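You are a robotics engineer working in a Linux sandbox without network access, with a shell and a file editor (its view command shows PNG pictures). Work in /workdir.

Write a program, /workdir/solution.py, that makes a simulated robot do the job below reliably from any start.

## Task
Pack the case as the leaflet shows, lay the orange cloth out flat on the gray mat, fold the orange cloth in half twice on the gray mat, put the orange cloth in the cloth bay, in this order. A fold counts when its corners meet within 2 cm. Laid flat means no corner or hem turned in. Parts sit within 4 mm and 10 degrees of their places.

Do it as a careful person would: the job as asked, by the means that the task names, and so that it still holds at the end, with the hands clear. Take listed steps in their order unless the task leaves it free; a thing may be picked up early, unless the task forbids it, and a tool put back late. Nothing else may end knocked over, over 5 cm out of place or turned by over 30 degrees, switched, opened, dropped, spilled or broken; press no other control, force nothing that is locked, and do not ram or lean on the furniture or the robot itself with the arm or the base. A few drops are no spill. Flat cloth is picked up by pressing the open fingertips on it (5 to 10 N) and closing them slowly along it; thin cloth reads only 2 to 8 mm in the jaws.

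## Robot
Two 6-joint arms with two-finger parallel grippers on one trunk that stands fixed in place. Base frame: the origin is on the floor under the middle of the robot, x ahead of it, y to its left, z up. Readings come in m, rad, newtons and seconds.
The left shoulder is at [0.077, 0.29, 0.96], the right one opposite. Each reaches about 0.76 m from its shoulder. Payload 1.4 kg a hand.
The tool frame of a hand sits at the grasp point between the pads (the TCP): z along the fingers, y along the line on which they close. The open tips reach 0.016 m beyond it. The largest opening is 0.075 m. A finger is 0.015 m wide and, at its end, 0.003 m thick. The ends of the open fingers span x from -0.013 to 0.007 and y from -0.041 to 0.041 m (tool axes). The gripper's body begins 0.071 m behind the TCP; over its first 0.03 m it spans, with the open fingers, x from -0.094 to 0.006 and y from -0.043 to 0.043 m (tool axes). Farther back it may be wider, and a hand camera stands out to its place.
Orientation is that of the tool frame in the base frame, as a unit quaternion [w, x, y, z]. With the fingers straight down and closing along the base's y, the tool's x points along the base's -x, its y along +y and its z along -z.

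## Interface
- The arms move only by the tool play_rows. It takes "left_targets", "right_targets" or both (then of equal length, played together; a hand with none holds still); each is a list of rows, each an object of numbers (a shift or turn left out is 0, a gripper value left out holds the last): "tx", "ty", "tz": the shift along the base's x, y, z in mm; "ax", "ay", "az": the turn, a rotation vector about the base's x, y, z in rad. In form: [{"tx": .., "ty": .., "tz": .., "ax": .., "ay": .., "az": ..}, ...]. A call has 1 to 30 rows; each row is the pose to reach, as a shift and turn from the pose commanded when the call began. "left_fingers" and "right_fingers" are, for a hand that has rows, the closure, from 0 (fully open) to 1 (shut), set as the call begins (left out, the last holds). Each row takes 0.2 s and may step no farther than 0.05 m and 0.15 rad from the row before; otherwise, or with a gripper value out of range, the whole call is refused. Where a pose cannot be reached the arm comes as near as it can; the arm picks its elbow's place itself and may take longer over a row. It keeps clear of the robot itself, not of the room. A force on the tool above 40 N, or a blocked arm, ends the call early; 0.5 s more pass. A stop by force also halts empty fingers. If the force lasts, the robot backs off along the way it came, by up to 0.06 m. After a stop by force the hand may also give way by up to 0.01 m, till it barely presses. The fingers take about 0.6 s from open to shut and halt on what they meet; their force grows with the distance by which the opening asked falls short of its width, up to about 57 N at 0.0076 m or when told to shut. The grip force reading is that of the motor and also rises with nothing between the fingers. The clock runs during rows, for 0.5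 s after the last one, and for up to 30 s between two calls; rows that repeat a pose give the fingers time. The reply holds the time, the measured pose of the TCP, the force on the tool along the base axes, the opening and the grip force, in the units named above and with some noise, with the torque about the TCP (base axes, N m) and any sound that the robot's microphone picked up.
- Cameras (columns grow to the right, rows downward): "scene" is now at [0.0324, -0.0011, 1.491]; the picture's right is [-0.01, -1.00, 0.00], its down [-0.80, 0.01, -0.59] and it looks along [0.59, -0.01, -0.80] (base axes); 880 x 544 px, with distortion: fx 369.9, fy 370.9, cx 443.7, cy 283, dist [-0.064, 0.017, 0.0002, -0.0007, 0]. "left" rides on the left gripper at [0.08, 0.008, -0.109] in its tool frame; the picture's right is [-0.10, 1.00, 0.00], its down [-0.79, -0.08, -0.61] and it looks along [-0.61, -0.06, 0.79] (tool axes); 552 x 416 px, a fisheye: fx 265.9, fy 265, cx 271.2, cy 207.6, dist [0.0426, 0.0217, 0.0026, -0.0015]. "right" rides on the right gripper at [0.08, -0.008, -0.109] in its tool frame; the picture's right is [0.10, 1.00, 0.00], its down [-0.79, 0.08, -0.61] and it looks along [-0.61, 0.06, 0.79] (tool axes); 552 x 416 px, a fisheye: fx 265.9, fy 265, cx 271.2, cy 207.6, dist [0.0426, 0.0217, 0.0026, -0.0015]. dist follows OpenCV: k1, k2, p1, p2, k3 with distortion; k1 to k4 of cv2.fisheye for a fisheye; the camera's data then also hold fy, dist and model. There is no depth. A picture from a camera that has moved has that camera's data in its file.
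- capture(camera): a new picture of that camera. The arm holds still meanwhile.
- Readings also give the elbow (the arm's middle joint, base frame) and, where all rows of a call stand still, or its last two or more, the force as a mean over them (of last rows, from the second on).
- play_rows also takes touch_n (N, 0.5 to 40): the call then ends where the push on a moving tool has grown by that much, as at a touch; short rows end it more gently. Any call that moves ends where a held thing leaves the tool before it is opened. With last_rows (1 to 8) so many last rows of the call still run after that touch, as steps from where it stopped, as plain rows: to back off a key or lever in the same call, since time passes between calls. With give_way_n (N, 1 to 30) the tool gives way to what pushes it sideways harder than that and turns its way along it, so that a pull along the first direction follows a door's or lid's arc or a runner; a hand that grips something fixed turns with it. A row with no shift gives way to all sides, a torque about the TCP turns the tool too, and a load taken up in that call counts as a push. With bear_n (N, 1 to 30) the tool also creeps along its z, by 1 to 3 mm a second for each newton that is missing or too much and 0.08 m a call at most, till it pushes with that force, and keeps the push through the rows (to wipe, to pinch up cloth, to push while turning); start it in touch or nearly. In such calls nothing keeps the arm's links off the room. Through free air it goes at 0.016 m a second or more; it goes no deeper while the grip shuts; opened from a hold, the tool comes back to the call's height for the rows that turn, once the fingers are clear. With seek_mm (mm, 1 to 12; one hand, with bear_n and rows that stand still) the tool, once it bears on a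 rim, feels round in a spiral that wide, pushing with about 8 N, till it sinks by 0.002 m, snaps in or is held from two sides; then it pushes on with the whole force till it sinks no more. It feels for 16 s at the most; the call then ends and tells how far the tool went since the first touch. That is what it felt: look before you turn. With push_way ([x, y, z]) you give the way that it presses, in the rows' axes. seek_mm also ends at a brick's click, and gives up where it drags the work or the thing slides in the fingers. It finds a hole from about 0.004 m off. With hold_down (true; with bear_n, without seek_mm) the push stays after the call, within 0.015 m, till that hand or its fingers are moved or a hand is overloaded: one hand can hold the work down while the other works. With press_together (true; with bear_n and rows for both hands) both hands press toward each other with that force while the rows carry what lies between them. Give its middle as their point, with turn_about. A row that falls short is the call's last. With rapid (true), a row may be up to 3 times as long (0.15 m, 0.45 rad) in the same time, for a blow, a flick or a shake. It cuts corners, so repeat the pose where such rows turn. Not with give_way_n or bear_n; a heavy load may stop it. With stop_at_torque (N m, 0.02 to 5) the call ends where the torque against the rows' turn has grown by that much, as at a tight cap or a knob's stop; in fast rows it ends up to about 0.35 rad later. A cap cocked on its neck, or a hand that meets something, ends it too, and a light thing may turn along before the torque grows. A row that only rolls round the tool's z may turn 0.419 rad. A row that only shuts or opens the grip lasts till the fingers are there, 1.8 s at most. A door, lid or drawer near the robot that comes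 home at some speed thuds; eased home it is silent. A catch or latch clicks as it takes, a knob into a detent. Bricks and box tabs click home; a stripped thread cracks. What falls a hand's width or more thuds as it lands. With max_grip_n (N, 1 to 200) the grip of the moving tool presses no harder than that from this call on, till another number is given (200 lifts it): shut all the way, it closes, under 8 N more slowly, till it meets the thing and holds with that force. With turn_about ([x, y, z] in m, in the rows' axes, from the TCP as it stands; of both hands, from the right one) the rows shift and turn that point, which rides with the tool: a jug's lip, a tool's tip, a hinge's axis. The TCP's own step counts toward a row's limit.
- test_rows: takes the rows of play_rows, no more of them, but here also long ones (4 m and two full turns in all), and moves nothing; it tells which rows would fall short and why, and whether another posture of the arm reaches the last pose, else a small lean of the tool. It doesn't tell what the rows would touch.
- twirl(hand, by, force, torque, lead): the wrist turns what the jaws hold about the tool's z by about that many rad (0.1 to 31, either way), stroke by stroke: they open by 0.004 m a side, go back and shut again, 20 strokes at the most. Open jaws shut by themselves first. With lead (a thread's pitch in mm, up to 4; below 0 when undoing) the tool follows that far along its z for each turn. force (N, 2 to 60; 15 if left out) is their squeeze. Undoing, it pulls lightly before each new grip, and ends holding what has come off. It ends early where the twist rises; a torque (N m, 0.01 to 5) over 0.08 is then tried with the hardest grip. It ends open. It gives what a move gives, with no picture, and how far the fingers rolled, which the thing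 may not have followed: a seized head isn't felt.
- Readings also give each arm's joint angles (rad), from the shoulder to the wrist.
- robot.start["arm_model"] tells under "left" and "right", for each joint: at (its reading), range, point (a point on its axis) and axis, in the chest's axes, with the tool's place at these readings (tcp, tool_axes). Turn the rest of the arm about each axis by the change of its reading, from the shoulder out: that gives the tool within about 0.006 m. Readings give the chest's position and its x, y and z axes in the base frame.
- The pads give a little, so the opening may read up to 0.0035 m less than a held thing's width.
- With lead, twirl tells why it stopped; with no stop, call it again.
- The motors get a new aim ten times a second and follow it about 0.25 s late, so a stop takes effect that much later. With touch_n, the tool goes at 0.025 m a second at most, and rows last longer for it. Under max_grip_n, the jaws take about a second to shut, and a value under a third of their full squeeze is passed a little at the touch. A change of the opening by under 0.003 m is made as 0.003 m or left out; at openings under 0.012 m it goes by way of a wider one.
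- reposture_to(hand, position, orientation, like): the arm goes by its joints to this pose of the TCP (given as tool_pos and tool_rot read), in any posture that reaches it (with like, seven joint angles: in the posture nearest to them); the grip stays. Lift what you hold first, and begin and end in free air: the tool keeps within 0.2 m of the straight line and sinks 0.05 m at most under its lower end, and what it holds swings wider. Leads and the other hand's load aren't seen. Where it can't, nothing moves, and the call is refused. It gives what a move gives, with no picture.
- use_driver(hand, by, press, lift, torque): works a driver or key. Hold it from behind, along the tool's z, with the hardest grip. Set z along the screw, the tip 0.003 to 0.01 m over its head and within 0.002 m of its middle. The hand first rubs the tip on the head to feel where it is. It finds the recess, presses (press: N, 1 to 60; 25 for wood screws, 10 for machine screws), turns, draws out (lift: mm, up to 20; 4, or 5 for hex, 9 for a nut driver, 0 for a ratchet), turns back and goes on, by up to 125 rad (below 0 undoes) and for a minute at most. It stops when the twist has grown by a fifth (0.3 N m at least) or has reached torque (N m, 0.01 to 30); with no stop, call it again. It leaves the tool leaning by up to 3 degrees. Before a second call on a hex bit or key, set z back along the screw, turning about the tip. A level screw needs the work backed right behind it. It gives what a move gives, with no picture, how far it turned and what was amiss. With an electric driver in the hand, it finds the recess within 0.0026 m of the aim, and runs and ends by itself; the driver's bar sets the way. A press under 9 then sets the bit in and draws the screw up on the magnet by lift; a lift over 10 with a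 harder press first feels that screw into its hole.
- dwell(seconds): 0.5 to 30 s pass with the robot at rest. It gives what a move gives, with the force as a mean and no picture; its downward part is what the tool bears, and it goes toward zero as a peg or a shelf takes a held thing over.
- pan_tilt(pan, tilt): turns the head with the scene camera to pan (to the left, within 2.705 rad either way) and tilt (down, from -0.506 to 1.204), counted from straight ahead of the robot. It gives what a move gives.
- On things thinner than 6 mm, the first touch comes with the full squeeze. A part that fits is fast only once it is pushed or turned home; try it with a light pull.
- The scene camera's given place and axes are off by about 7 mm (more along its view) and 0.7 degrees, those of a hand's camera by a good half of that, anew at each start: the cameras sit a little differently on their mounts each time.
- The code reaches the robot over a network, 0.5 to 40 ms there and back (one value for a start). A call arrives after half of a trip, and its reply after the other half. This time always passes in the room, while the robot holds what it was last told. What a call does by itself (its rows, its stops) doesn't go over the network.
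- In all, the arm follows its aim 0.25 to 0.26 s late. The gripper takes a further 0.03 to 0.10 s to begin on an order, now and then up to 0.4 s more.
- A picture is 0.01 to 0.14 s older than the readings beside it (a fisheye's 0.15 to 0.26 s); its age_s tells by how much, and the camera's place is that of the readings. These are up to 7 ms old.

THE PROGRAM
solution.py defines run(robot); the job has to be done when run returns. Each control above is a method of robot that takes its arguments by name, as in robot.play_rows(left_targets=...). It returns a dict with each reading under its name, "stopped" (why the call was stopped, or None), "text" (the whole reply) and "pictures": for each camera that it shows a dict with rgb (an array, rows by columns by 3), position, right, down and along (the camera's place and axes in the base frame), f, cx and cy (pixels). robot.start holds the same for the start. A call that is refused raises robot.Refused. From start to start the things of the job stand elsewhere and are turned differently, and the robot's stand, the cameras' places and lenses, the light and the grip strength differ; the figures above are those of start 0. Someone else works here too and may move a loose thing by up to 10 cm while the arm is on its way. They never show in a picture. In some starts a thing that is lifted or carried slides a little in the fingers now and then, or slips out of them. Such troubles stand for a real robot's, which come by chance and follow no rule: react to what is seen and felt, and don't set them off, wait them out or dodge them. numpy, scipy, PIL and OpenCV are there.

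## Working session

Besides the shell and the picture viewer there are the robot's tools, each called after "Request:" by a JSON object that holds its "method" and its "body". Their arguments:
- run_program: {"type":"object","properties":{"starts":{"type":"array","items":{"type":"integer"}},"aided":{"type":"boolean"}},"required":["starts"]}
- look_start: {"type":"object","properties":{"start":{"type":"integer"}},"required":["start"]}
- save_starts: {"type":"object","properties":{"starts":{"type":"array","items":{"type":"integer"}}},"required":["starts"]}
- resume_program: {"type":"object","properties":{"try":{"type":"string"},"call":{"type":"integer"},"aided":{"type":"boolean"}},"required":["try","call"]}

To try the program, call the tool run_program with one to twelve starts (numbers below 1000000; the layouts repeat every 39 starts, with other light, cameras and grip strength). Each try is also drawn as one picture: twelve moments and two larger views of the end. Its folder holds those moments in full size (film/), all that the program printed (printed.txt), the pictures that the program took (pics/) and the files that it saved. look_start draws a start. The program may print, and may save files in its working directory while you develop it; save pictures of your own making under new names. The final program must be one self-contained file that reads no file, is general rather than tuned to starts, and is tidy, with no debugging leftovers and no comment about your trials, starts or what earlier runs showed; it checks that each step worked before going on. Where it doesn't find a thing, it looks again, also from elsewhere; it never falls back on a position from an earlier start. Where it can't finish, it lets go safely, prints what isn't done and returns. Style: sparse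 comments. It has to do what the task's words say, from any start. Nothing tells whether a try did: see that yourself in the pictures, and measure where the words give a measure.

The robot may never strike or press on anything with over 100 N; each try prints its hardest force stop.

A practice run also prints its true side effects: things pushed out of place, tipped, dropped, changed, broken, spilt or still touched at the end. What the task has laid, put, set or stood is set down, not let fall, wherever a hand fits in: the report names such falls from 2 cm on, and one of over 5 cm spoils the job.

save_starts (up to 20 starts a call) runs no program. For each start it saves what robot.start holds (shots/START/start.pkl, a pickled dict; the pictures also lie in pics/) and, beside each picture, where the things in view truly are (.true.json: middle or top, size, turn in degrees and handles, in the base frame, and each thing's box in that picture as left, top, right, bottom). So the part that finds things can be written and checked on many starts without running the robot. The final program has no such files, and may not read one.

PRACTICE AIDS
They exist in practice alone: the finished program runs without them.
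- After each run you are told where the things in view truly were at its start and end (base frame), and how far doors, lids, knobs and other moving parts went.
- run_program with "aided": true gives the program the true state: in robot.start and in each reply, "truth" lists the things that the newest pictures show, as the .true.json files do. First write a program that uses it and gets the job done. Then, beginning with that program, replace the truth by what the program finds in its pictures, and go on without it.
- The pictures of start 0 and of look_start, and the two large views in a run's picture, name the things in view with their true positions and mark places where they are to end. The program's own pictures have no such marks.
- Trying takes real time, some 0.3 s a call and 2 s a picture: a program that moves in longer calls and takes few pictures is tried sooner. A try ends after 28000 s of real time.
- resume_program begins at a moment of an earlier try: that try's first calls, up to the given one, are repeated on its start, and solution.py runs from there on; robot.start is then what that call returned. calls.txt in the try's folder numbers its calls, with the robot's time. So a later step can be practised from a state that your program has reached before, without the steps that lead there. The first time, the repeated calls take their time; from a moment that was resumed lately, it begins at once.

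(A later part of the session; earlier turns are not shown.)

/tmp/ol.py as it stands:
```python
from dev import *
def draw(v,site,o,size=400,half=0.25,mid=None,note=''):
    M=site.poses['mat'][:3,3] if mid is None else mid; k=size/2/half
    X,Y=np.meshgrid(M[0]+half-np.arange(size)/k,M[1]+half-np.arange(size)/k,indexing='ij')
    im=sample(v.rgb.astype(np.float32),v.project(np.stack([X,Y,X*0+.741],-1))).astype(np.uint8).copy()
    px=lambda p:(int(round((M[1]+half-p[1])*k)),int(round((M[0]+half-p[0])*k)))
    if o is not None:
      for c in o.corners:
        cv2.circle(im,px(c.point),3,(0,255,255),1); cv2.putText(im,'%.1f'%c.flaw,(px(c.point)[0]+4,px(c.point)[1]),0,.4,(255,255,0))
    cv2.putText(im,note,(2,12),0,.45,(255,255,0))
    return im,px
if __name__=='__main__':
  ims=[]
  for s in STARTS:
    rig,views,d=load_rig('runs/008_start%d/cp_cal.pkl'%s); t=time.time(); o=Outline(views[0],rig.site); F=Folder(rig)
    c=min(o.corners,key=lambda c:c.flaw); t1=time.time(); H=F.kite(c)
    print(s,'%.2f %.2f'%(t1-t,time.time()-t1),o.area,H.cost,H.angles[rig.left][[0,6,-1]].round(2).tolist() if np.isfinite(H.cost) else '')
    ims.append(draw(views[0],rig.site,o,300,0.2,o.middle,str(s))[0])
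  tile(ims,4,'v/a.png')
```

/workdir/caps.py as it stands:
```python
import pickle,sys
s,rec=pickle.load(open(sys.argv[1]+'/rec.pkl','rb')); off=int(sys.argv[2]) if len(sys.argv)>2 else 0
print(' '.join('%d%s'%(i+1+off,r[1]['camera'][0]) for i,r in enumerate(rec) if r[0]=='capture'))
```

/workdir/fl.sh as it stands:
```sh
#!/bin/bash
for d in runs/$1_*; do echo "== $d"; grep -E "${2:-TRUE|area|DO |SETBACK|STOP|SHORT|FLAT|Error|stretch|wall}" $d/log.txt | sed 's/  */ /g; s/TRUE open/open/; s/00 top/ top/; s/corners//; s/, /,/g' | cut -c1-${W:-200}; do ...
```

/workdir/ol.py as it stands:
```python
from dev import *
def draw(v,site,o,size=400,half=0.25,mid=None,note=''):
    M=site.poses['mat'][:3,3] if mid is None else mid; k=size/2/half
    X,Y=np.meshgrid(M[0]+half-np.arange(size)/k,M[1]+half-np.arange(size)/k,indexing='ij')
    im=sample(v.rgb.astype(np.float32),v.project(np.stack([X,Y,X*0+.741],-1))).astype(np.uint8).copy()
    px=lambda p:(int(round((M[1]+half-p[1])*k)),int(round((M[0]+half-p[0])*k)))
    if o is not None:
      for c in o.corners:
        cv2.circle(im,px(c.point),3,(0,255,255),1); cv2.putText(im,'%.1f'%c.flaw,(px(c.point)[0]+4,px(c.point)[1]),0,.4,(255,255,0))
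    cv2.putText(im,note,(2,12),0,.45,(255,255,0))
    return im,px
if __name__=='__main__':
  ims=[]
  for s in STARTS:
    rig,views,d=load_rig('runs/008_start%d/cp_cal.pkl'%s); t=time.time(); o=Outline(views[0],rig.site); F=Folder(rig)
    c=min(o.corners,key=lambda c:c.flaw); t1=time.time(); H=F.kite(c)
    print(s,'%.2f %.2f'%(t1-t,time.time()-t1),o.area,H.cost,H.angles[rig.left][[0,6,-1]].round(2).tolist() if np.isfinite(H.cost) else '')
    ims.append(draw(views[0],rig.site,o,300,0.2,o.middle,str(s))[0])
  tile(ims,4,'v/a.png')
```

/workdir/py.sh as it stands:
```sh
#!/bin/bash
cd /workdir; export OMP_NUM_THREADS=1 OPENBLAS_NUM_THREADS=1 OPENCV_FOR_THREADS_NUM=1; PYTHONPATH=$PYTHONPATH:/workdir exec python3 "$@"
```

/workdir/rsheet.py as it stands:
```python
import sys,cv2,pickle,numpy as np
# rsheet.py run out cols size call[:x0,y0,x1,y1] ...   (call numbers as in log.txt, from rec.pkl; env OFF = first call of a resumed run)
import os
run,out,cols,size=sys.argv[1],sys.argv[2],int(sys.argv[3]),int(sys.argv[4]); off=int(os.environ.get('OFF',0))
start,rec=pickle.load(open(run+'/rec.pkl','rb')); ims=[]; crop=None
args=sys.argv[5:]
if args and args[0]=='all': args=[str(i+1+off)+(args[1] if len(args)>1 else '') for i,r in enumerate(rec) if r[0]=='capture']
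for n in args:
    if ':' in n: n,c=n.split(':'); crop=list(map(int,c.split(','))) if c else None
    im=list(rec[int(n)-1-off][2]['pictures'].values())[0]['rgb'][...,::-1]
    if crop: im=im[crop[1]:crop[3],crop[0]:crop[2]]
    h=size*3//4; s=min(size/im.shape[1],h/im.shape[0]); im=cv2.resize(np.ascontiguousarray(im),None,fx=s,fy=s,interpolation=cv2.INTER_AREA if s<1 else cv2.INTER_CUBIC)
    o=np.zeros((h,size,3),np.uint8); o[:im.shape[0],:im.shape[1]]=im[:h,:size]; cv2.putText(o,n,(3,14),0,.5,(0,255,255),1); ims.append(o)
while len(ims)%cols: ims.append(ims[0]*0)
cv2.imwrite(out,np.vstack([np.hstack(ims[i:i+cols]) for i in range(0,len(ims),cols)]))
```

Request:
{"method": "run_program", "body": {"starts": [0,1,7,8,11,14,19,33], "aided": true}}

```text
start 0: the program ran to its end; ended at 65 s after 47 calls; force stops 0; side effects: none; picture: runs/031_start0/film.png
truly, at the start (base frame, m): splicing block middle [0.3, -0.381, 0.764], turned 5.0 degrees; leader roll middle [0.418, -0.372, 0.757], turned 75.0 degrees; leader roll middle [0.411, -0.461, 0.753], turned 178.0 degrees; splicing roll middle [0.31, -0.53, 0.748], turned -111.0 degrees; head brush middle [0.58, -0.435, 0.784], turned 35.0 degrees; oil bottle middle [0.572, -0.343, 0.786], turned -160.0 degrees; head cleaner bottle middle [0.491, -0.483, 0.778], turned -9.0 degrees; swab tube middle [0.572, -0.527, 0.779], turned 74.0 degrees; orange cloth middle [0.459, 0.244, 0.753], its own corners [[0.447, 0.353, 0.746], [0.47, 0.293, 0.741], [0.539, 0.15, 0.746], [0.383, 0.254, 0.741]], 29% lying open; gray mat top [0.445, 0.14, 0.74], turned -90.0 degrees; cloth bay top [0.508, -0.182, 0.753], turned -90.0 degrees; case board middle [0.445, -0.26, 0.744], turned -90.0 degrees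; tape care case middle [0.445, -0.182, 0.774], turned -90.0 degrees
truly, at the end (base frame, m): splicing block middle [0.3, -0.381, 0.764], turned 5.0 degrees; leader roll middle [0.418, -0.372, 0.757], turned 75.0 degrees; leader roll middle [0.411, -0.461, 0.753], turned 178.0 degrees; splicing roll middle [0.31, -0.53, 0.748], turned -111.0 degrees; head brush middle [0.58, -0.435, 0.784], turned 35.0 degrees; oil bottle middle [0.572, -0.343, 0.786], turned -160.0 degrees; orange cloth middle [0.39, 0.094, 0.741], its own corners [[0.527, 0.225, 0.741], [0.51, -0.028, 0.746], [0.292, -0.027, 0.741], [0.264, 0.224, 0.741]], 94% lying open; gray mat top [0.445, 0.14, 0.74], turned -90.0 degrees; cloth bay top [0.508, -0.182, 0.753], turned -90.0 degrees; tape care case middle [0.445, -0.182, 0.774], turned -90.0 degrees; case board middle [0.445, -0.26, 0.744], turned -90.0 degrees

start 1: the program ran to its end; ended at 121 s after 79 calls; force stops 0; side effects: none; picture: runs/031_start1/film.png
truly, at the start (base frame, m): splicing block middle [0.281, -0.46, 0.764], turned 0.0 degrees; leader roll middle [0.391, -0.452, 0.757], turned -102.0 degrees; leader roll middle [0.277, -0.382, 0.757], turned -90.0 degrees; splicing roll middle [0.264, -0.542, 0.748], turned 60.0 degrees; head brush middle [0.487, -0.444, 0.784], turned 154.0 degrees; oil bottle middle [0.412, -0.58, 0.777], turned 1.0 degrees; head cleaner bottle middle [0.544, -0.425, 0.787], turned 130.0 degrees; swab tube middle [0.45, -0.544, 0.755], turned 178.0 degrees; orange cloth middle [0.388, 0.194, 0.758], its own corners [[0.372, 0.286, 0.741], [0.399, 0.211, 0.741], [0.457, 0.119, 0.741], [0.3, 0.17, 0.741]], 27% lying open; gray mat top [0.395, 0.09, 0.74],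 turned -90.0 degrees; cloth bay top [0.458, -0.232, 0.753], turned -90.0 degrees; case board middle [0.395, -0.31, 0.744], turned -90.0 degrees; tape care case middle [0.395, -0.232, 0.774], turned -90.0 degrees
truly, at the end (base frame, m): splicing block middle [0.281, -0.46, 0.764], turned 0.0 degrees; leader roll middle [0.391, -0.452, 0.757], turned -102.0 degrees; leader roll middle [0.277, -0.382, 0.757], turned -90.0 degrees; splicing roll middle [0.264, -0.542, 0.748], turned 60.0 degrees; head brush middle [0.487, -0.444, 0.784], turned 154.0 degrees; oil bottle middle [0.412, -0.58, 0.777], turned 1.0 degrees; head cleaner bottle middle [0.544, -0.425, 0.787], turned 130.0 degrees; swab tube middle [0.45, -0.544, 0.755], turned 178.0 degrees; orange cloth middle [0.334, 0.049, 0.743], its own corners [[0.235, 0.185, 0.741], [0.42, 0.133, 0.741], [0.462, -0.086, 0.741], [0.21, -0.073, 0.741]], 87% lying open; gray mat top [0.395, 0.09, 0.74], turned -90.0 degrees; cloth bay top [0.458, -0.232, 0.753], turned -90.0 degrees; tape care case middle [0.395, -0.232, 0.774], turned -90.0 degrees; case board middle [0.395, -0.31, 0.744], turned -90.0 degrees

start 7: the program ran to its end; ended at 67 s after 48 calls; force stops 0; side effects: none; picture: runs/031_start7/film.png
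truly, at the start (base frame, m): splicing block middle [0.474, -0.631, 0.755], turned 26.0 degrees; leader roll middle [0.389, -0.611, 0.748], turned 139.0 degrees; leader roll middle [0.383, -0.499, 0.757], turned -84.0 degrees; splicing roll middle [0.292, -0.558, 0.753], turned -172.0 degrees; head brush middle [0.461, -0.47, 0.784], turned 12.0 degrees; oil bottle middle [0.252, -0.619, 0.777], turned -132.0 degrees; head cleaner bottle middle [0.519, -0.488, 0.787], turned -111.0 degrees; swab tube middle [0.355, -0.419, 0.788], turned 50.0 degrees; orange cloth middle [0.414, 0.115, 0.757], its own corners [[0.416, 0.23, 0.741], [0.421, 0.134, 0.741], [0.478, 0.009, 0.741], [0.332, 0.11, 0.741]], 27% lying open; gray mat top [0.395, 0.04, 0.74], turned -90.0 degrees; cloth bay top [0.458, -0.282, 0.753], turned -90.0 degrees; case board middle [0.395, -0.36, 0.744], turned -90.0 degrees; tape care case middle [0.395, -0.282, 0.774], turned -90.0 degrees
truly, at the end (base frame, m): splicing block middle [0.474, -0.631, 0.755], turned 26.0 degrees; leader roll middle [0.389, -0.611, 0.748], turned 139.0 degrees; splicing roll middle [0.292, -0.558, 0.753], turned -172.0 degrees; head brush middle [0.461, -0.47, 0.784], turned 12.0 degrees; oil bottle middle [0.252, -0.619, 0.777], turned -132.0 degrees; head cleaner bottle middle [0.519, -0.488, 0.787], turned -111.0 degrees; swab tube middle [0.355, -0.419, 0.788], turned 50.0 degrees; orange cloth middle [0.343, 0.071, 0.742], its own corners [[0.471, 0.21, 0.743], [0.467, -0.049, 0.741], [0.217, -0.066, 0.741], [0.271, 0.186, 0.743]], 90% lying open; gray mat top [0.395, 0.04, 0.74], turned -90.0 degrees; cloth bay top [0.458, -0.282, 0.753], turned -90.0 degrees; tape care case middle [0.395, -0.282, 0.774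], turned -90.0 degrees; case board middle [0.395, -0.36, 0.744], turned -90.0 degrees

start 8: the program ran to its end; ended at 86 s after 48 calls; force stops 0; side effects: care cloth is still touched; picture: runs/031_start8/film.png
truly, at the start (base frame, m): splicing block middle [0.353, -0.403, 0.763], turned -85.0 degrees; leader roll middle [0.307, -0.282, 0.757], turned -90.0 degrees; leader roll middle [0.209, -0.29, 0.757], turned -173.0 degrees; splicing roll middle [0.416, -0.377, 0.757], turned -11.0 degrees; head brush middle [0.304, -0.408, 0.775], turned 63.0 degrees; oil bottle middle [0.299, -0.477, 0.777], turned -165.0 degrees; head cleaner bottle middle [0.487, -0.463, 0.778], turned 113.0 degrees; swab tube middle [0.404, -0.467, 0.779], turned -71.0 degrees; orange cloth middle [0.301, 0.241, 0.758], its own corners [[0.289, 0.354, 0.742], [0.305, 0.265, 0.741], [0.369, 0.173, 0.741], [0.227, 0.194, 0.741]], 23% lying open; gray mat top [0.345, 0.19, 0.74], turned -90.0 degrees; cloth bay top [0.408, -0.132, 0.753], turned -90.0 degrees; case board middle [0.345, -0.21, 0.744], turned -90.0 degrees; tape care case middle [0.345, -0.132, 0.774], turned -90.0 degrees; case leaflet middle [0.667, -0.024, 0.873], turned -80.0 degrees; blue t-shirt middle [0.635, -0.396, 0.775], its own corners (two of the hem, then the upper outer ends) [[0.63, -0.477, 0.742], [0.612, -0.401, 0.741], [0.733, -0.38, 0.741], [0.562, -0.457, 0.743]], the middle of its top edge [0.688, -0.304, 0.742], 17% lying open
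truly, at the end (base frame, m): splicing block middle [0.353, -0.403, 0.763], turned -85.0 degrees; leader roll middle [0.307, -0.282, 0.757], turned -90.0 degrees; leader roll middle [0.209, -0.29, 0.757], turned -173.0 degrees; splicing roll middle [0.416, -0.377, 0.757], turned -11.0 degrees; head brush middle [0.304, -0.408, 0.775], turned 63.0 degrees; oil bottle middle [0.299, -0.477, 0.777], turned -165.0 degrees; swab tube middle [0.404, -0.467, 0.779], turned -71.0 degrees; orange cloth middle [0.292, 0.195, 0.932], its own corners [[0.302, 0.261, 1.005], [0.252, 0.228, 0.926], [0.35, 0.185, 0.782], [0.218, 0.16, 0.857]], 11% lying open; gray mat top [0.345, 0.19, 0.74], turned -90.0 degrees; cloth bay top [0.408, -0.132, 0.753], turned -90.0 degrees; tape care case middle [0.345, -0.132, 0.774], turned -90.0 degrees; case board middle [0.345, -0.21, 0.744], turned -90.0 degrees; case leaflet middle [0.667, -0.024, 0.873], turned -80.0 degrees
", line 2155, in carry
    stopped = self.rig.play(self.rig.lines(handling.poses(range(first, last + 1)), step, 1))
                                           ~~~~~~~~~~~~~~^^^^^^^^^^^^^^^^^^^^^^^^
  File "solution.py", line 1925, in poses
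    return {arm: [self.pose(arm, k, shift) for k in keys] for arm in self.arms}
                  ~~~~~~~~~^^^^^^^^^^^^^^^
  File "solution.py", line 1922, in pose
    return nib_poses(self.routes[arm][k] + shift, self.angles[arm][k])[0]
                                                  ^^^^^^^^^^^
AttributeError: 'Handling' object has no attribute 'angles'

start 11: the program ran to its end; ended at 71 s after 45 calls; force stops 0; side effects: none; picture: runs/031_start11/film.png
truly, at the start (base frame, m): splicing block middle [0.434, -0.67, 0.755], turned 62.0 degrees; leader roll middle [0.207, -0.484, 0.757], turned 75.0 degrees; leader roll middle [0.252, -0.6, 0.756], turned 1.0 degrees; splicing roll middle [0.301, -0.478, 0.757], turned 39.0 degrees; head brush middle [0.297, -0.68, 0.775], turned 38.0 degrees; oil bottle middle [0.369, -0.494, 0.786], turned 21.0 degrees; head cleaner bottle middle [0.481, -0.498, 0.787], turned -90.0 degrees; swab tube middle [0.492, -0.585, 0.788], turned 2.0 degrees; orange cloth middle [0.332, 0.11, 0.757], its own corners [[0.339, 0.215, 0.741], [0.339, 0.137, 0.74], [0.395, -0.011, 0.741], [0.249, 0.132, 0.741]], 31% lying open; gray mat top [0.345, -0.01, 0.74], turned -90.0 degrees; cloth bay top [0.408, -0.332, 0.753], turned -90.0 degrees; case board middle [0.345, -0.41, 0.744], turned -90.0 degrees; tape care case middle [0.345, -0.332, 0.774], turned -90.0 degrees; case leaflet middle [0.664, -0.058, 0.873], turned -84.0 degrees
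truly, at the end (base frame, m): splicing block middle [0.434, -0.67, 0.755], turned 62.0 degrees; leader roll middle [0.207, -0.484, 0.757], turned 75.0 degrees; leader roll middle [0.252, -0.6, 0.756], turned 1.0 degrees; splicing roll middle [0.301, -0.478, 0.757], turned 39.0 degrees; head brush middle [0.297, -0.68, 0.775], turned 38.0 degrees; oil bottle middle [0.369, -0.494, 0.786], turned 21.0 degrees; head cleaner bottle middle [0.481, -0.498, 0.787], turned -90.0 degrees; swab tube middle [0.492, -0.585, 0.788], turned 2.0 degrees; orange cloth middle [0.324, 0.046, 0.743], its own corners [[0.464, 0.172, 0.743], [0.437, -0.08, 0.751], [0.209, -0.082, 0.741], [0.202, 0.175, 0.741]], 86% lying open; gray mat top [0.345, -0.01, 0.74], turned -90.0 degrees; cloth bay top [0.408, -0.332, 0.753], turned -90.0 degrees; tape care case middle [0.345, -0.332, 0.774], turned -90.0 degrees; case board middle [0.345, -0.41, 0.744], turned -90.0 degrees

start 14: the program ran to its end; ended at 166 s after 124 calls; force stops 0; side effects: none; picture: runs/031_start14/film.png
truly, at the start (base frame, m): splicing block middle [0.511, -0.567, 0.755], turned -23.0 degrees; leader roll middle [0.322, -0.386, 0.757], turned -176.0 degrees; leader roll middle [0.249, -0.382, 0.757], turned -94.0 degrees; splicing roll middle [0.512, -0.372, 0.757], turned 104.0 degrees; head brush middle [0.424, -0.572, 0.775], turned -146.0 degrees; oil bottle middle [0.441, -0.395, 0.786], turned 39.0 degrees; head cleaner bottle middle [0.339, -0.573, 0.778], turned -35.0 degrees; swab tube middle [0.379, -0.535, 0.755], turned 23.0 degrees; orange cloth middle [0.332, 0.104, 0.757], its own corners [[0.341, 0.222, 0.743], [0.343, 0.125, 0.741], [0.399, 0.035, 0.741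], [0.235, 0.097, 0.74]], 28% lying open; gray mat top [0.395, 0.09, 0.74], turned -90.0 degrees; cloth bay top [0.458, -0.232, 0.753], turned -90.0 degrees; case board middle [0.395, -0.31, 0.744], turned -90.0 degrees; tape care case middle [0.395, -0.232, 0.774], turned -90.0 degrees
truly, at the end (base frame, m): splicing block middle [0.511, -0.567, 0.755], turned -23.0 degrees; leader roll middle [0.322, -0.386, 0.757], turned -176.0 degrees; leader roll middle [0.249, -0.382, 0.757], turned -94.0 degrees; splicing roll middle [0.512, -0.372, 0.757], turned 104.0 degrees; head brush middle [0.424, -0.572, 0.775], turned -146.0 degrees; oil bottle middle [0.441, -0.395, 0.786], turned 39.0 degrees; head cleaner bottle middle [0.339, -0.573, 0.778], turned -35.0 degrees; swab tube middle [0.379, -0.535, 0.755], turned 23.0 degrees; orange cloth middle [0.285, 0.06, 0.745], its own corners [[0.419, 0.149, 0.748], [0.281, 0.157, 0.741], [0.313, -0.07, 0.75], [0.276, 0.059, 0.741]], 43% lying open; gray mat top [0.395, 0.09, 0.74], turned -90.0 degrees; cloth bay top [0.458, -0.232, 0.753], turned -90.0 degrees; tape care case middle [0.395, -0.232, 0.774], turned -90.0 degrees; case board middle [0.395, -0.31, 0.744], turned -90.0 degrees; case leaflet middle [0.684, -0.158, 0.873], turned -88.0 degrees

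start 19: the program ran to its end; ended at 59 s after 40 calls; force stops 0; side effects: none; picture: runs/031_start19/film.png
truly, at the start (base frame, m): splicing block middle [0.546, -0.522, 0.755], turned 172.0 degrees; leader roll middle [0.312, -0.448, 0.756], turned 87.0 degrees; leader roll middle [0.297, -0.342, 0.757], turned -153.0 degrees; splicing roll middle [0.529, -0.344, 0.757], turned -16.0 degrees; head brush middle [0.518, -0.414, 0.784], turned 116.0 degrees; oil bottle middle [0.413, -0.331, 0.786], turned -119.0 degrees; head cleaner bottle middle [0.595, -0.348, 0.787], turned 126.0 degrees; swab tube middle [0.435, -0.509, 0.779], turned -155.0 degrees; orange cloth middle [0.396, 0.195, 0.754], its own corners [[0.374, 0.287, 0.741], [0.415, 0.22, 0.741], [0.476, 0.126, 0.741], [0.303, 0.143, 0.741]], 29% lying open; gray mat top [0.445, 0.14, 0.74], turned -90.0 degrees; cloth bay top [0.508, -0.182, 0.753], turned -90.0 degrees; case board middle [0.445, -0.26, 0.744], turned -90.0 degrees; tape care case middle [0.445, -0.182, 0.774], turned -90.0 degrees
truly, at the end (base frame, m): leader roll middle [0.312, -0.448, 0.756], turned 87.0 degrees; leader roll middle [0.297, -0.342, 0.757], turned -153.0 degrees; splicing roll middle [0.529, -0.344, 0.757], turned -16.0 degrees; head brush middle [0.518, -0.414, 0.784], turned 116.0 degrees; oil bottle middle [0.413, -0.331, 0.786], turned -119.0 degrees; head cleaner bottle middle [0.595, -0.348, 0.787], turned 126.0 degrees; swab tube middle [0.435, -0.509, 0.779], turned -155.0 degrees; orange cloth middle [0.377, 0.101, 0.742], its own corners [[0.294, 0.176, 0.741], [0.494, 0.229, 0.741], [0.514, -0.025, 0.741], [0.301, -0.029, 0.743]], 83% lying open; gray mat top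 [0.445, 0.14, 0.74], turned -90.0 degrees; cloth bay top [0.508, -0.182, 0.753], turned -90.0 degrees; tape care case middle [0.445, -0.182, 0.774], turned -90.0 degrees; case board middle [0.445, -0.26, 0.744], turned -90.0 degrees

start 33: the program ran to its end; ended at 97 s after 59 calls; force stops 0; side effects: none; picture: runs/031_start33/film.png
truly, at the start (base frame, m): splicing block middle [0.289, -0.465, 0.751], turned -8.0 degrees; leader roll middle [0.307, -0.332, 0.757], turned -90.0 degrees; leader roll middle [0.227, -0.332, 0.757], turned -90.0 degrees; splicing roll middle [0.277, -0.525, 0.748], turned 130.0 degrees; head brush middle [0.337, -0.501, 0.775], turned -47.0 degrees; oil bottle middle [0.334, -0.406, 0.786], turned 78.0 degrees; head cleaner bottle middle [0.459, -0.37, 0.787], turned 124.0 degrees; swab tube middle [0.478, -0.501, 0.779], turned -132.0 degrees; orange cloth middle [0.319, 0.226, 0.754], its own corners [[0.321, 0.34, 0.741], [0.332, 0.266, 0.741], [0.402, 0.136, 0.741], [0.24, 0.218, 0.741]], 30% lying open; gray mat top [0.345, 0.14, 0.74], turned -90.0 degrees; cloth bay top [0.408, -0.182, 0.753], turned -90.0 degrees; case board middle [0.345, -0.26, 0.744], turned -90.0 degrees; tape care case middle [0.345, -0.182, 0.774], turned -90.0 degrees; case leaflet middle [0.664, 0.015, 0.873], turned -89.0 degrees; blue t-shirt middle [0.635, -0.446, 0.775], its own corners (two of the hem, then the upper outer ends) [[0.63, -0.527, 0.742], [0.612, -0.451, 0.741], [0.733, -0.43, 0.741], [0.562, -0.507, 0.743]], the middle of its top edge [0.688, -0.354, 0.742], 17% lying open
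truly, at the end (base frame, m): splicing block middle [0.289, -0.465, 0.751], turned -8.0 degrees; leader roll middle [0.307, -0.332, 0.757], turned -90.0 degrees; leader roll middle [0.227, -0.332, 0.757], turned -90.0 degrees; splicing roll middle [0.277, -0.525, 0.748], turned 130.0 degrees; head brush middle [0.337, -0.501, 0.775], turned -47.0 degrees; oil bottle middle [0.334, -0.406, 0.786], turned 78.0 degrees; orange cloth middle [0.323, 0.088, 0.742], its own corners [[0.447, 0.228, 0.744], [0.446, -0.028, 0.741], [0.204, -0.047, 0.742], [0.25, 0.208, 0.742]], 86% lying open; gray mat top [0.345, 0.14, 0.74], turned -90.0 degrees; cloth bay top [0.408, -0.182, 0.753], turned -90.0 degrees; tape care case middle [0.345, -0.182, 0.774], turned -90.0 degrees; case board middle [0.345, -0.26, 0.744], turned -90.0 degrees
```

```bash
cd /workdir && ./fl.sh 031 'DO |SETBACK|STOP|SHORT|Error|stretch|down|dragged' | cut -c1-150; cat osheet.py; ./py.sh osheet.py v/a.png 8 200 031_start0 031_start7 031_start11 031_start19 031_start33 031_start1 031_start14 031_start8 2>&1 | tail -3
```

```text
== runs/031_start0
[7 12s] DO lay 7.6178
[30 42s] stretch 0.2563 behind 0.0161 0.0019 0.0019
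[31 42s] down 2.3079 [[[1.47,-0.15,0.5],[1.47,0.0,0.0]],[[-0.65,0.72,-0.5],[-1.07,0.0,0.0]]]
== runs/031_start1
[7 13s] DO drag 2.8887
[15 36s] dragged [0. 9. 2.] [-1.3 3.2 4.8]
[20 42s] DO lay 1.9521
[41 72s] SETBACK the cloth was not pinched
[45 73s] DO lay 3.6188
[62 102s] stretch 0.2416 behind 0.0107 0.0022 0.0017
[63 102s] down 2.5771 [[[-1.32,0.45,-0.25],[-1.47,0.15,0.25]],[[1.32,0.6,0.25],[1.47,0.15,-0.25]]]
== runs/031_start11
[7 13s] DO lay 6.8909
[28 48s] stretch 0.2494 behind 0.0110 0.0022 0.0022
[29 48s] down 4.3853 [[[-1.57,0.45,-0.25],[-1.42,0.0,0.25]],[[-1.5,-0.3,-0.25],[-1.27,-0.3,0.25]]]
== runs/031_start14
[7 13s] DO drag 3.6769
[15 36s] dragged [-0. 12. 3.] [-1.3 5.6 5.3]
[20 43s] DO lay 3.6809
[38 64s] stretch 0.2810 behind 0.0093 0.0022 0.0029
[39 64s] down 0.8690 [[[-1.57,0.15,-0.25],[-1.57,0.0,0.0]],[[1.49,0.3,0.0],[1.42,0.45,0.0]]]
[55 82s] DO lay 5.6986
[73 105s] stretch 0.2467 behind 0.0144 0.0020 0.0018
[74 105s] down 2.6093 [[[-1.27,0.45,-0.25],[-1.57,0.15,0.25]],[[1.22,0.6,0.25],[1.37,0.15,-0.25]]]
[90 124s] DO lay 3.9388
[107 147s] stretch 0.2690 behind 0.0159 0.0015 0.0015
[108 147s] down 2.9334 [[[-1.67,0.15,-0.5],[-1.52,0.15,0.25]],[[1.22,0.6,0.25],[1.37,0.0,-0.25]]]
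== runs/031_start19
[7 12s] DO lay 2.7170
[23 38s] stretch 0.2174 behind 0.0126 0.0025 0.0022
[24 38s] down 0.7043 [[[1.57,-0.15,0.5],[1.57,-0.15,0.0]],[[1.48,0.72,0.5],[1.57,0.3,0.0]]]
== runs/031_start33
[7 12s] DO drag 4.0170
[15 35s] dragged [-0. 8. 2.] [-2.3 4.6 3.8]
[20 41s] DO lay 3.2319
[42 74s] stretch 0.2558 behind 0.0149 0.0019 0.0019
[43 74s] down 3.4464 [[[1.57,-0.3,0.25],[1.42,-0.3,-0.25]],[[1.64,0.3,0.5],[1.42,-0.15,-0.25]]]
== runs/031_start7
[7 13s] DO lay 3.8188
[31 46s] stretch 0.2600 behind 0.0183 0.0022 0.0021
[32 46s] down 2.8876 [[[1.62,-0.3,0.25],[1.27,-0.3,0.0]],[[-1.42,0.0,-0.5],[-1.47,-0.3,0.25]]]
== runs/031_start8
[7 12s] DO drag 3.7204
[15 31s] dragged [-0. 11. 3.] [-1.9 4.3 6. ]
[20 37s] DO drag 3.7398
[27 54s] dragged [-8. 2. 2.] [-0.5 -0.6 4.9]
[32 60s] DO lay 4.1262
[45 81s] STOP stopped in row 3 (right hand): the held thing left the tool; the commanded pose is now the measured one
[47 86s] stretch 0.1706 behind 0.0020 0.0020 0.0000
[48 86s] down inf 
 hands.carry(down,1,1)
AttributeError: 'Handling' object has no attribute 'angles'
# osheet.py out cols size run[:calls] ...  top-down scene views with outline corners and true corners
from ol import *
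import re,ast
out,cols,size=sys.argv[1],int(sys.argv[2]),int(sys.argv[3]); ims=[]
for a in sys.argv[4:]:
    run,_,calls=a.partition(':'); run='runs/'+run; V=pickle.load(open(run+'/views.pkl','rb')); site=Site.__new__(Site); site.__dict__.update(V.pop('site')); txt=open(run+'/log.txt').read()
    for n in ([int(c) for c in calls.split(',')] if calls else [n for n in V if not V[n]['fisheye']]):
        v=unpack_views([V[n]])[0]; o=Outline(v,site); m=re.search(r'\[%d \d+s\].*TRUE open (\S+) top \S+ corners (.*)'%n,txt)
        half=float(os.environ.get('HALF',0.25)); mid=o.middle if 'HALF' in os.environ and o.area>0.001 else None
        im,px=draw(v,site,None if 'NOC' in os.environ else o,size,half,mid,note='%s:%d %s'%(run.split('start')[-1],n,m[1][:4] if m else ''))
        if m:
            for k,c in enumerate(ast.literal_eval(m[2])): p=px(apply(site.poses['mat'],vec(*c)/1000)); cv2.drawMarker(im,p,(0,0,255),0,6); cv2.putText(im,str(k),(p[0]-10,p[1]+12),0,.4,(80,80,255))
        ims.append(im)
    while not calls and len(ims)%cols: ims.append(ims[0]*0)
tile(ims,cols,out)
```

View /workdir/v/a.png

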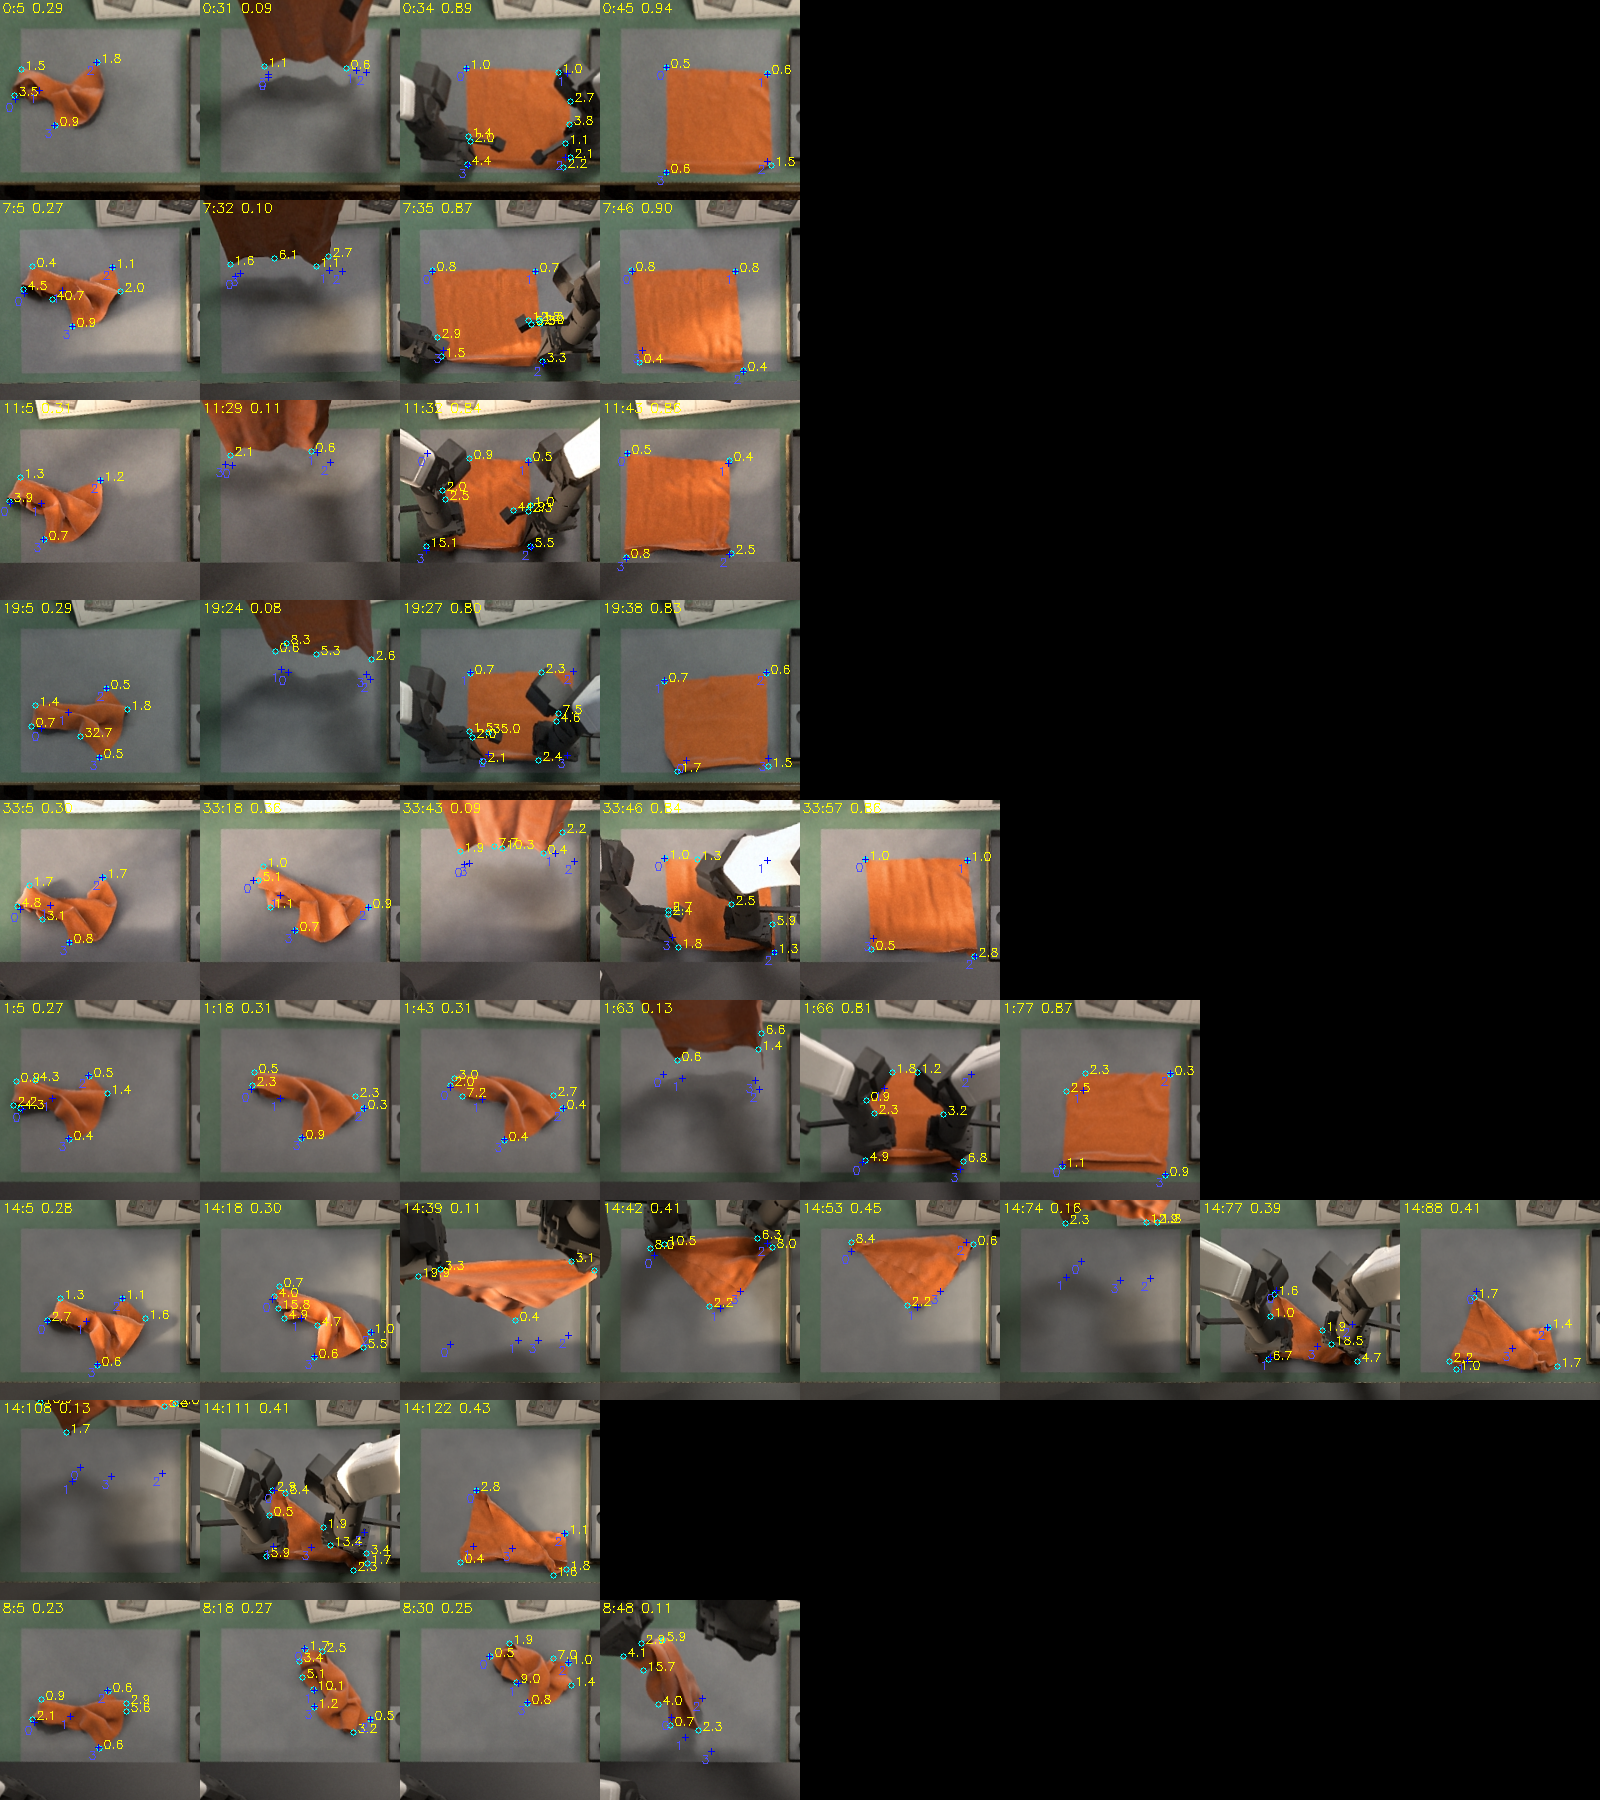

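```bash
cd /workdir && for s in 7 0 11; do python3 caps.py runs/031_start$s; grep -E "press |pressed|shut|landed|hanging" runs/031_start$s/log.txt | sed 's/  */ /g; s/, /,/g' | cut -c1-200; done; python3 rsheet.py runs/031_start7 v/a.png 4 400 14 18 37 40 15 19 38 41
```

```text
5s 6l 7r 10l 11r 14l 15r 18l 19r 32s 35s 37l 38r 41l 42r 46s 47l 48r
[7 13s] press [('left',[-41,58],[1.53,-0.3,0.0],[1.47,-0.3,0.0]),('right',[63,-14],[0.43,0.3,0.0],[-1.22,-0.3,0.0])] cost 4.2991
[13 28s] pressed left miss [-0.5 0. 1.1] F [ 0.1 1.8 12. ]
[13 28s] pressed right miss [-3.7 0.4 0.4] F [-2.2 -2.4 11.2]
[17 30s] shut left 0.0022 8.6000
[17 30s] shut right 0.0021 10.5000
[32 46s] hanging TRUE open 0.1000 top 1.0290 corners [[62,162,54],[73,-74,57],[71,-106,266],[70,148,254]]
[35 54s] landed TRUE open 0.8700 top 0.7590 corners [[76,170,3],[72,-89,1],[-159,-105,4],[-124,145,0]]
5s 6l 7r 10l 11r 14l 15r 18l 19r 31s 34s 36l 37r 40l 41r 45s 46l 47r
[7 12s] press [('left',[-39,99],[1.45,-0.3,0.0],[1.47,-0.3,0.0]),('right',[73,23],[0.67,0.72,0.0],[-1.07,-0.15,0.0])] cost 4.9406
[13 25s] pressed left miss [-0.9 -1.2 1.9] F [-1.5 2.2 11.4]
[13 25s] pressed right miss [-0.1 -0.3 -4.3] F [-0.9 -1.3 9.8]
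[17 28s] shut left 0.0019 15.4000
[17 28s] shut right 0.0019 11.1000
[31 42s] hanging TRUE open 0.0900 top 1.0270 corners [[58,81,42],[76,-140,57],[71,-165,264],[64,80,266]]
[34 51s] landed TRUE open 0.8900 top 0.7590 corners [[81,86,1],[68,-167,6],[-143,-164,0],[-162,80,2]]
5s 6l 7r 10l 11r 14l 15r 18l 19r 29s 32s 34l 35r 38l 39r 43s 44l 45r
[7 13s] press [('left',[-78,124],[-1.8,0.45,0.0],[-1.57,0.3,0.25]),('right',[32,19],[0.18,0.0,0.0],[-1.3,-0.3,0.25])] cost 4.4398
[13 33s] pressed left miss [-0.1 0.4 -0.3] F [ 0.6 0.2 10.5]
[13 33s] pressed right miss [-3.5 1.4 -1.7] F [-3.7 -2.4 8.6]
[17 35s] shut left 0.0022 6.7000
[17 35s] shut right 0.0022 8.7000
[29 48s] hanging TRUE open 0.1100 top 1.0250 corners [[88,170,44],[119,-42,77],[95,-75,258],[91,187,264]]
[32 58s] landed TRUE open 0.8400 top 0.7590 corners [[119,181,3],[94,-70,11],[-118,-76,1],[-124,185,3]]Traceback (most recent call last):
  File "/workdir/rsheet.py", line 10, in <module>
    im=list(rec[int(n)-1-off][2]['pictures'].values())[0]['rgb'][...,::-1]
       ~~~~~~~~~~~~~~~~~~~~~~~~~~~~~~~~~~~~~~~~~~~~~~~^^^
IndexError: list index out of range
```

View /workdir/v/a.png

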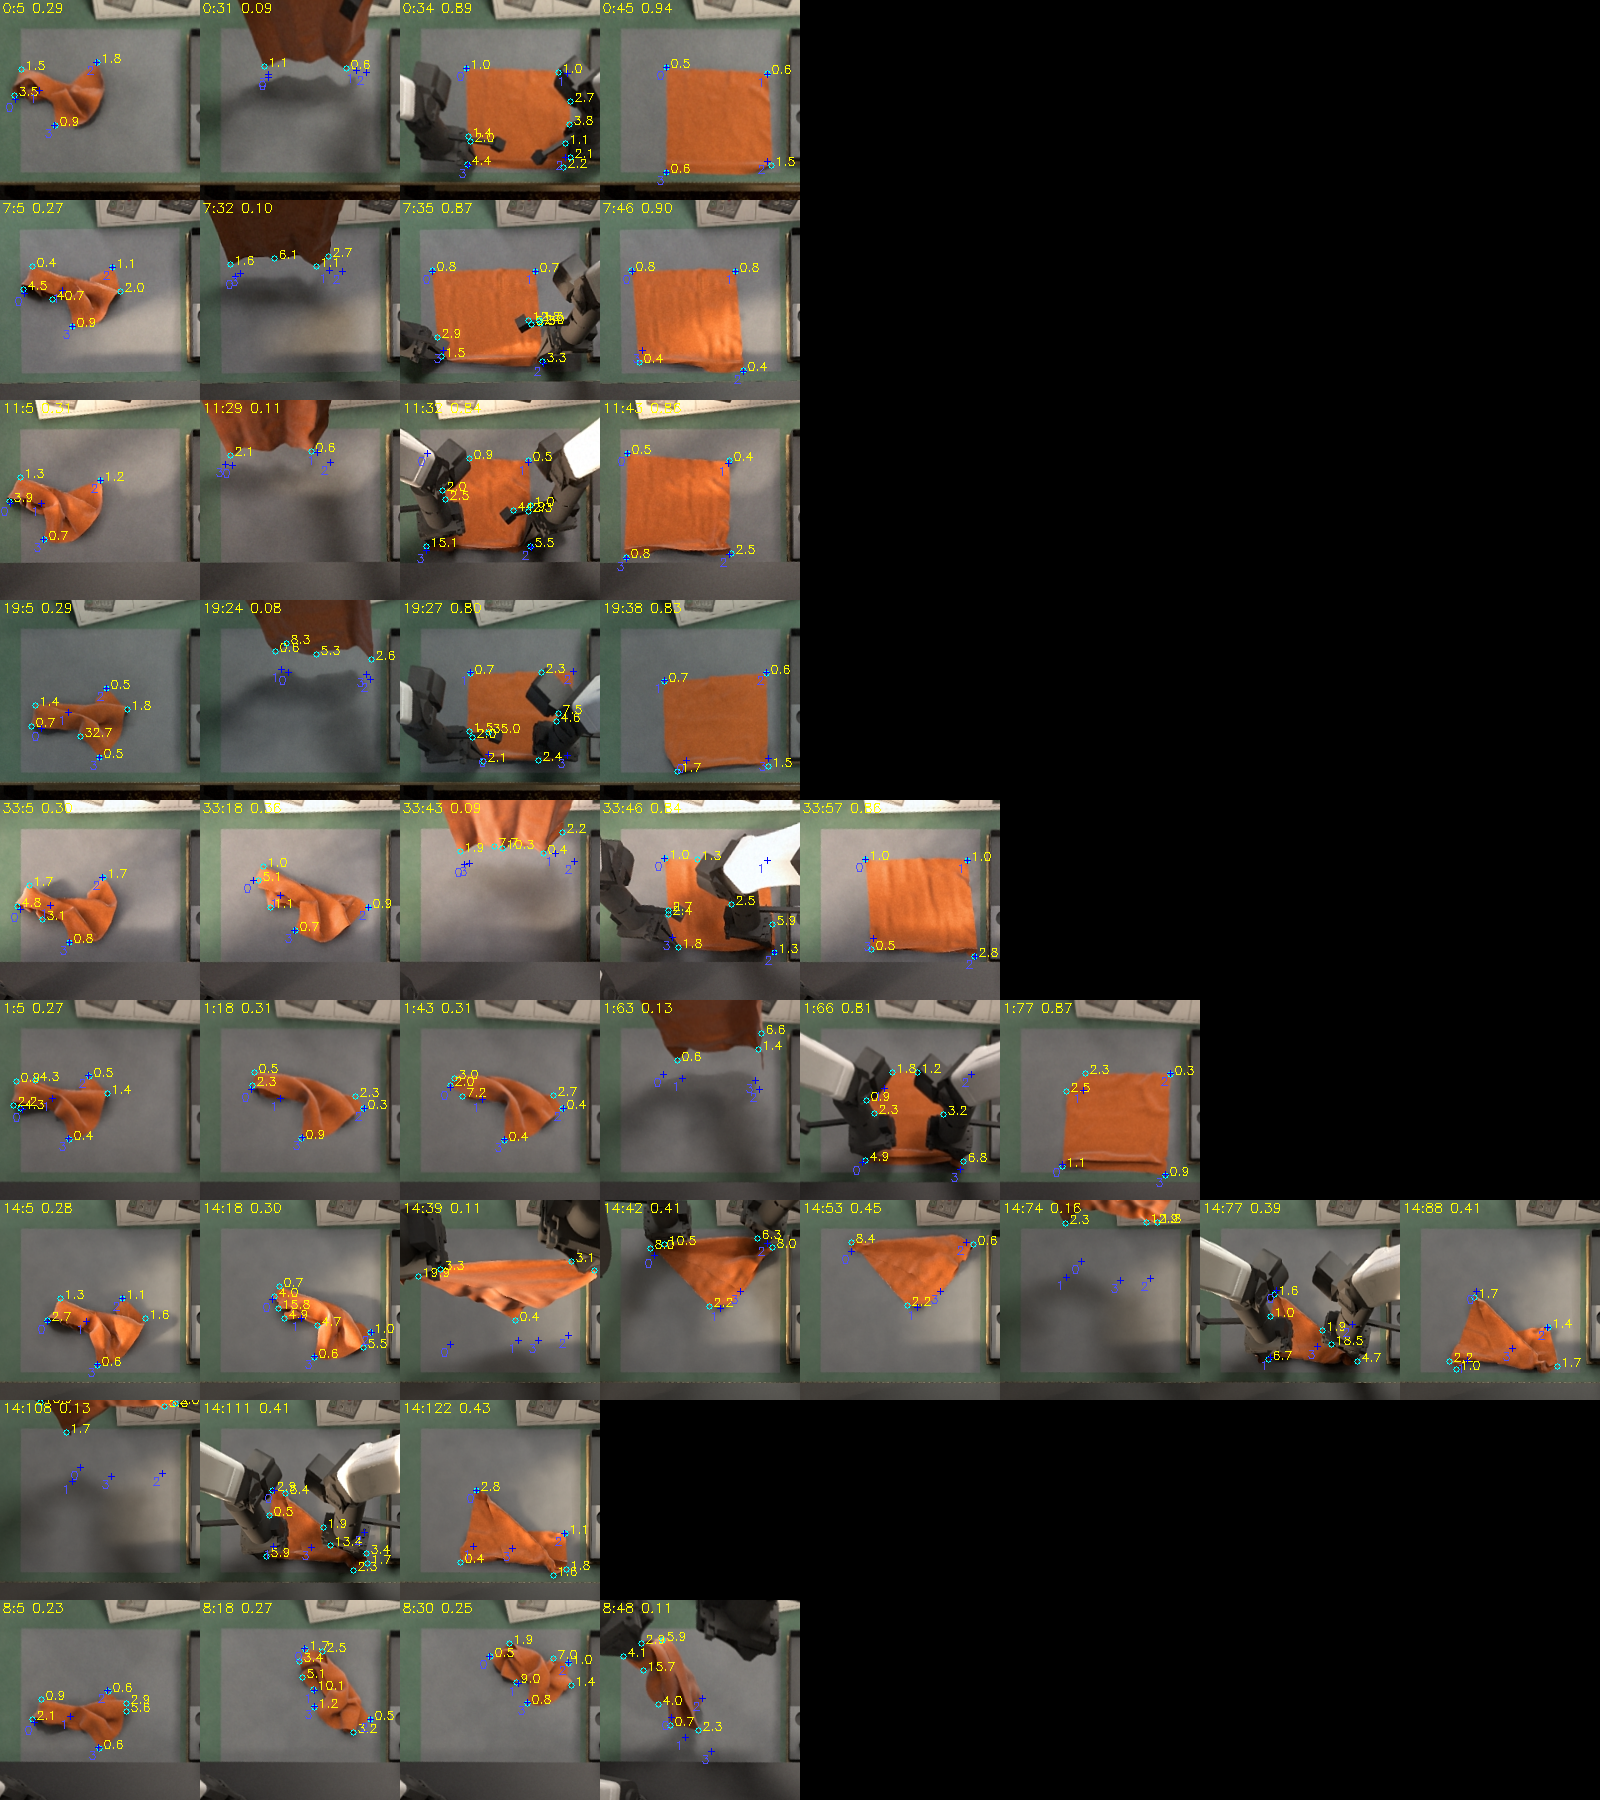

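```bash
cd /workdir && rm v/a.png; python3 rsheet.py runs/031_start7 v/a.png 4 400 14 18 37 41 15 19 38 42
```

```text
(no output)
```

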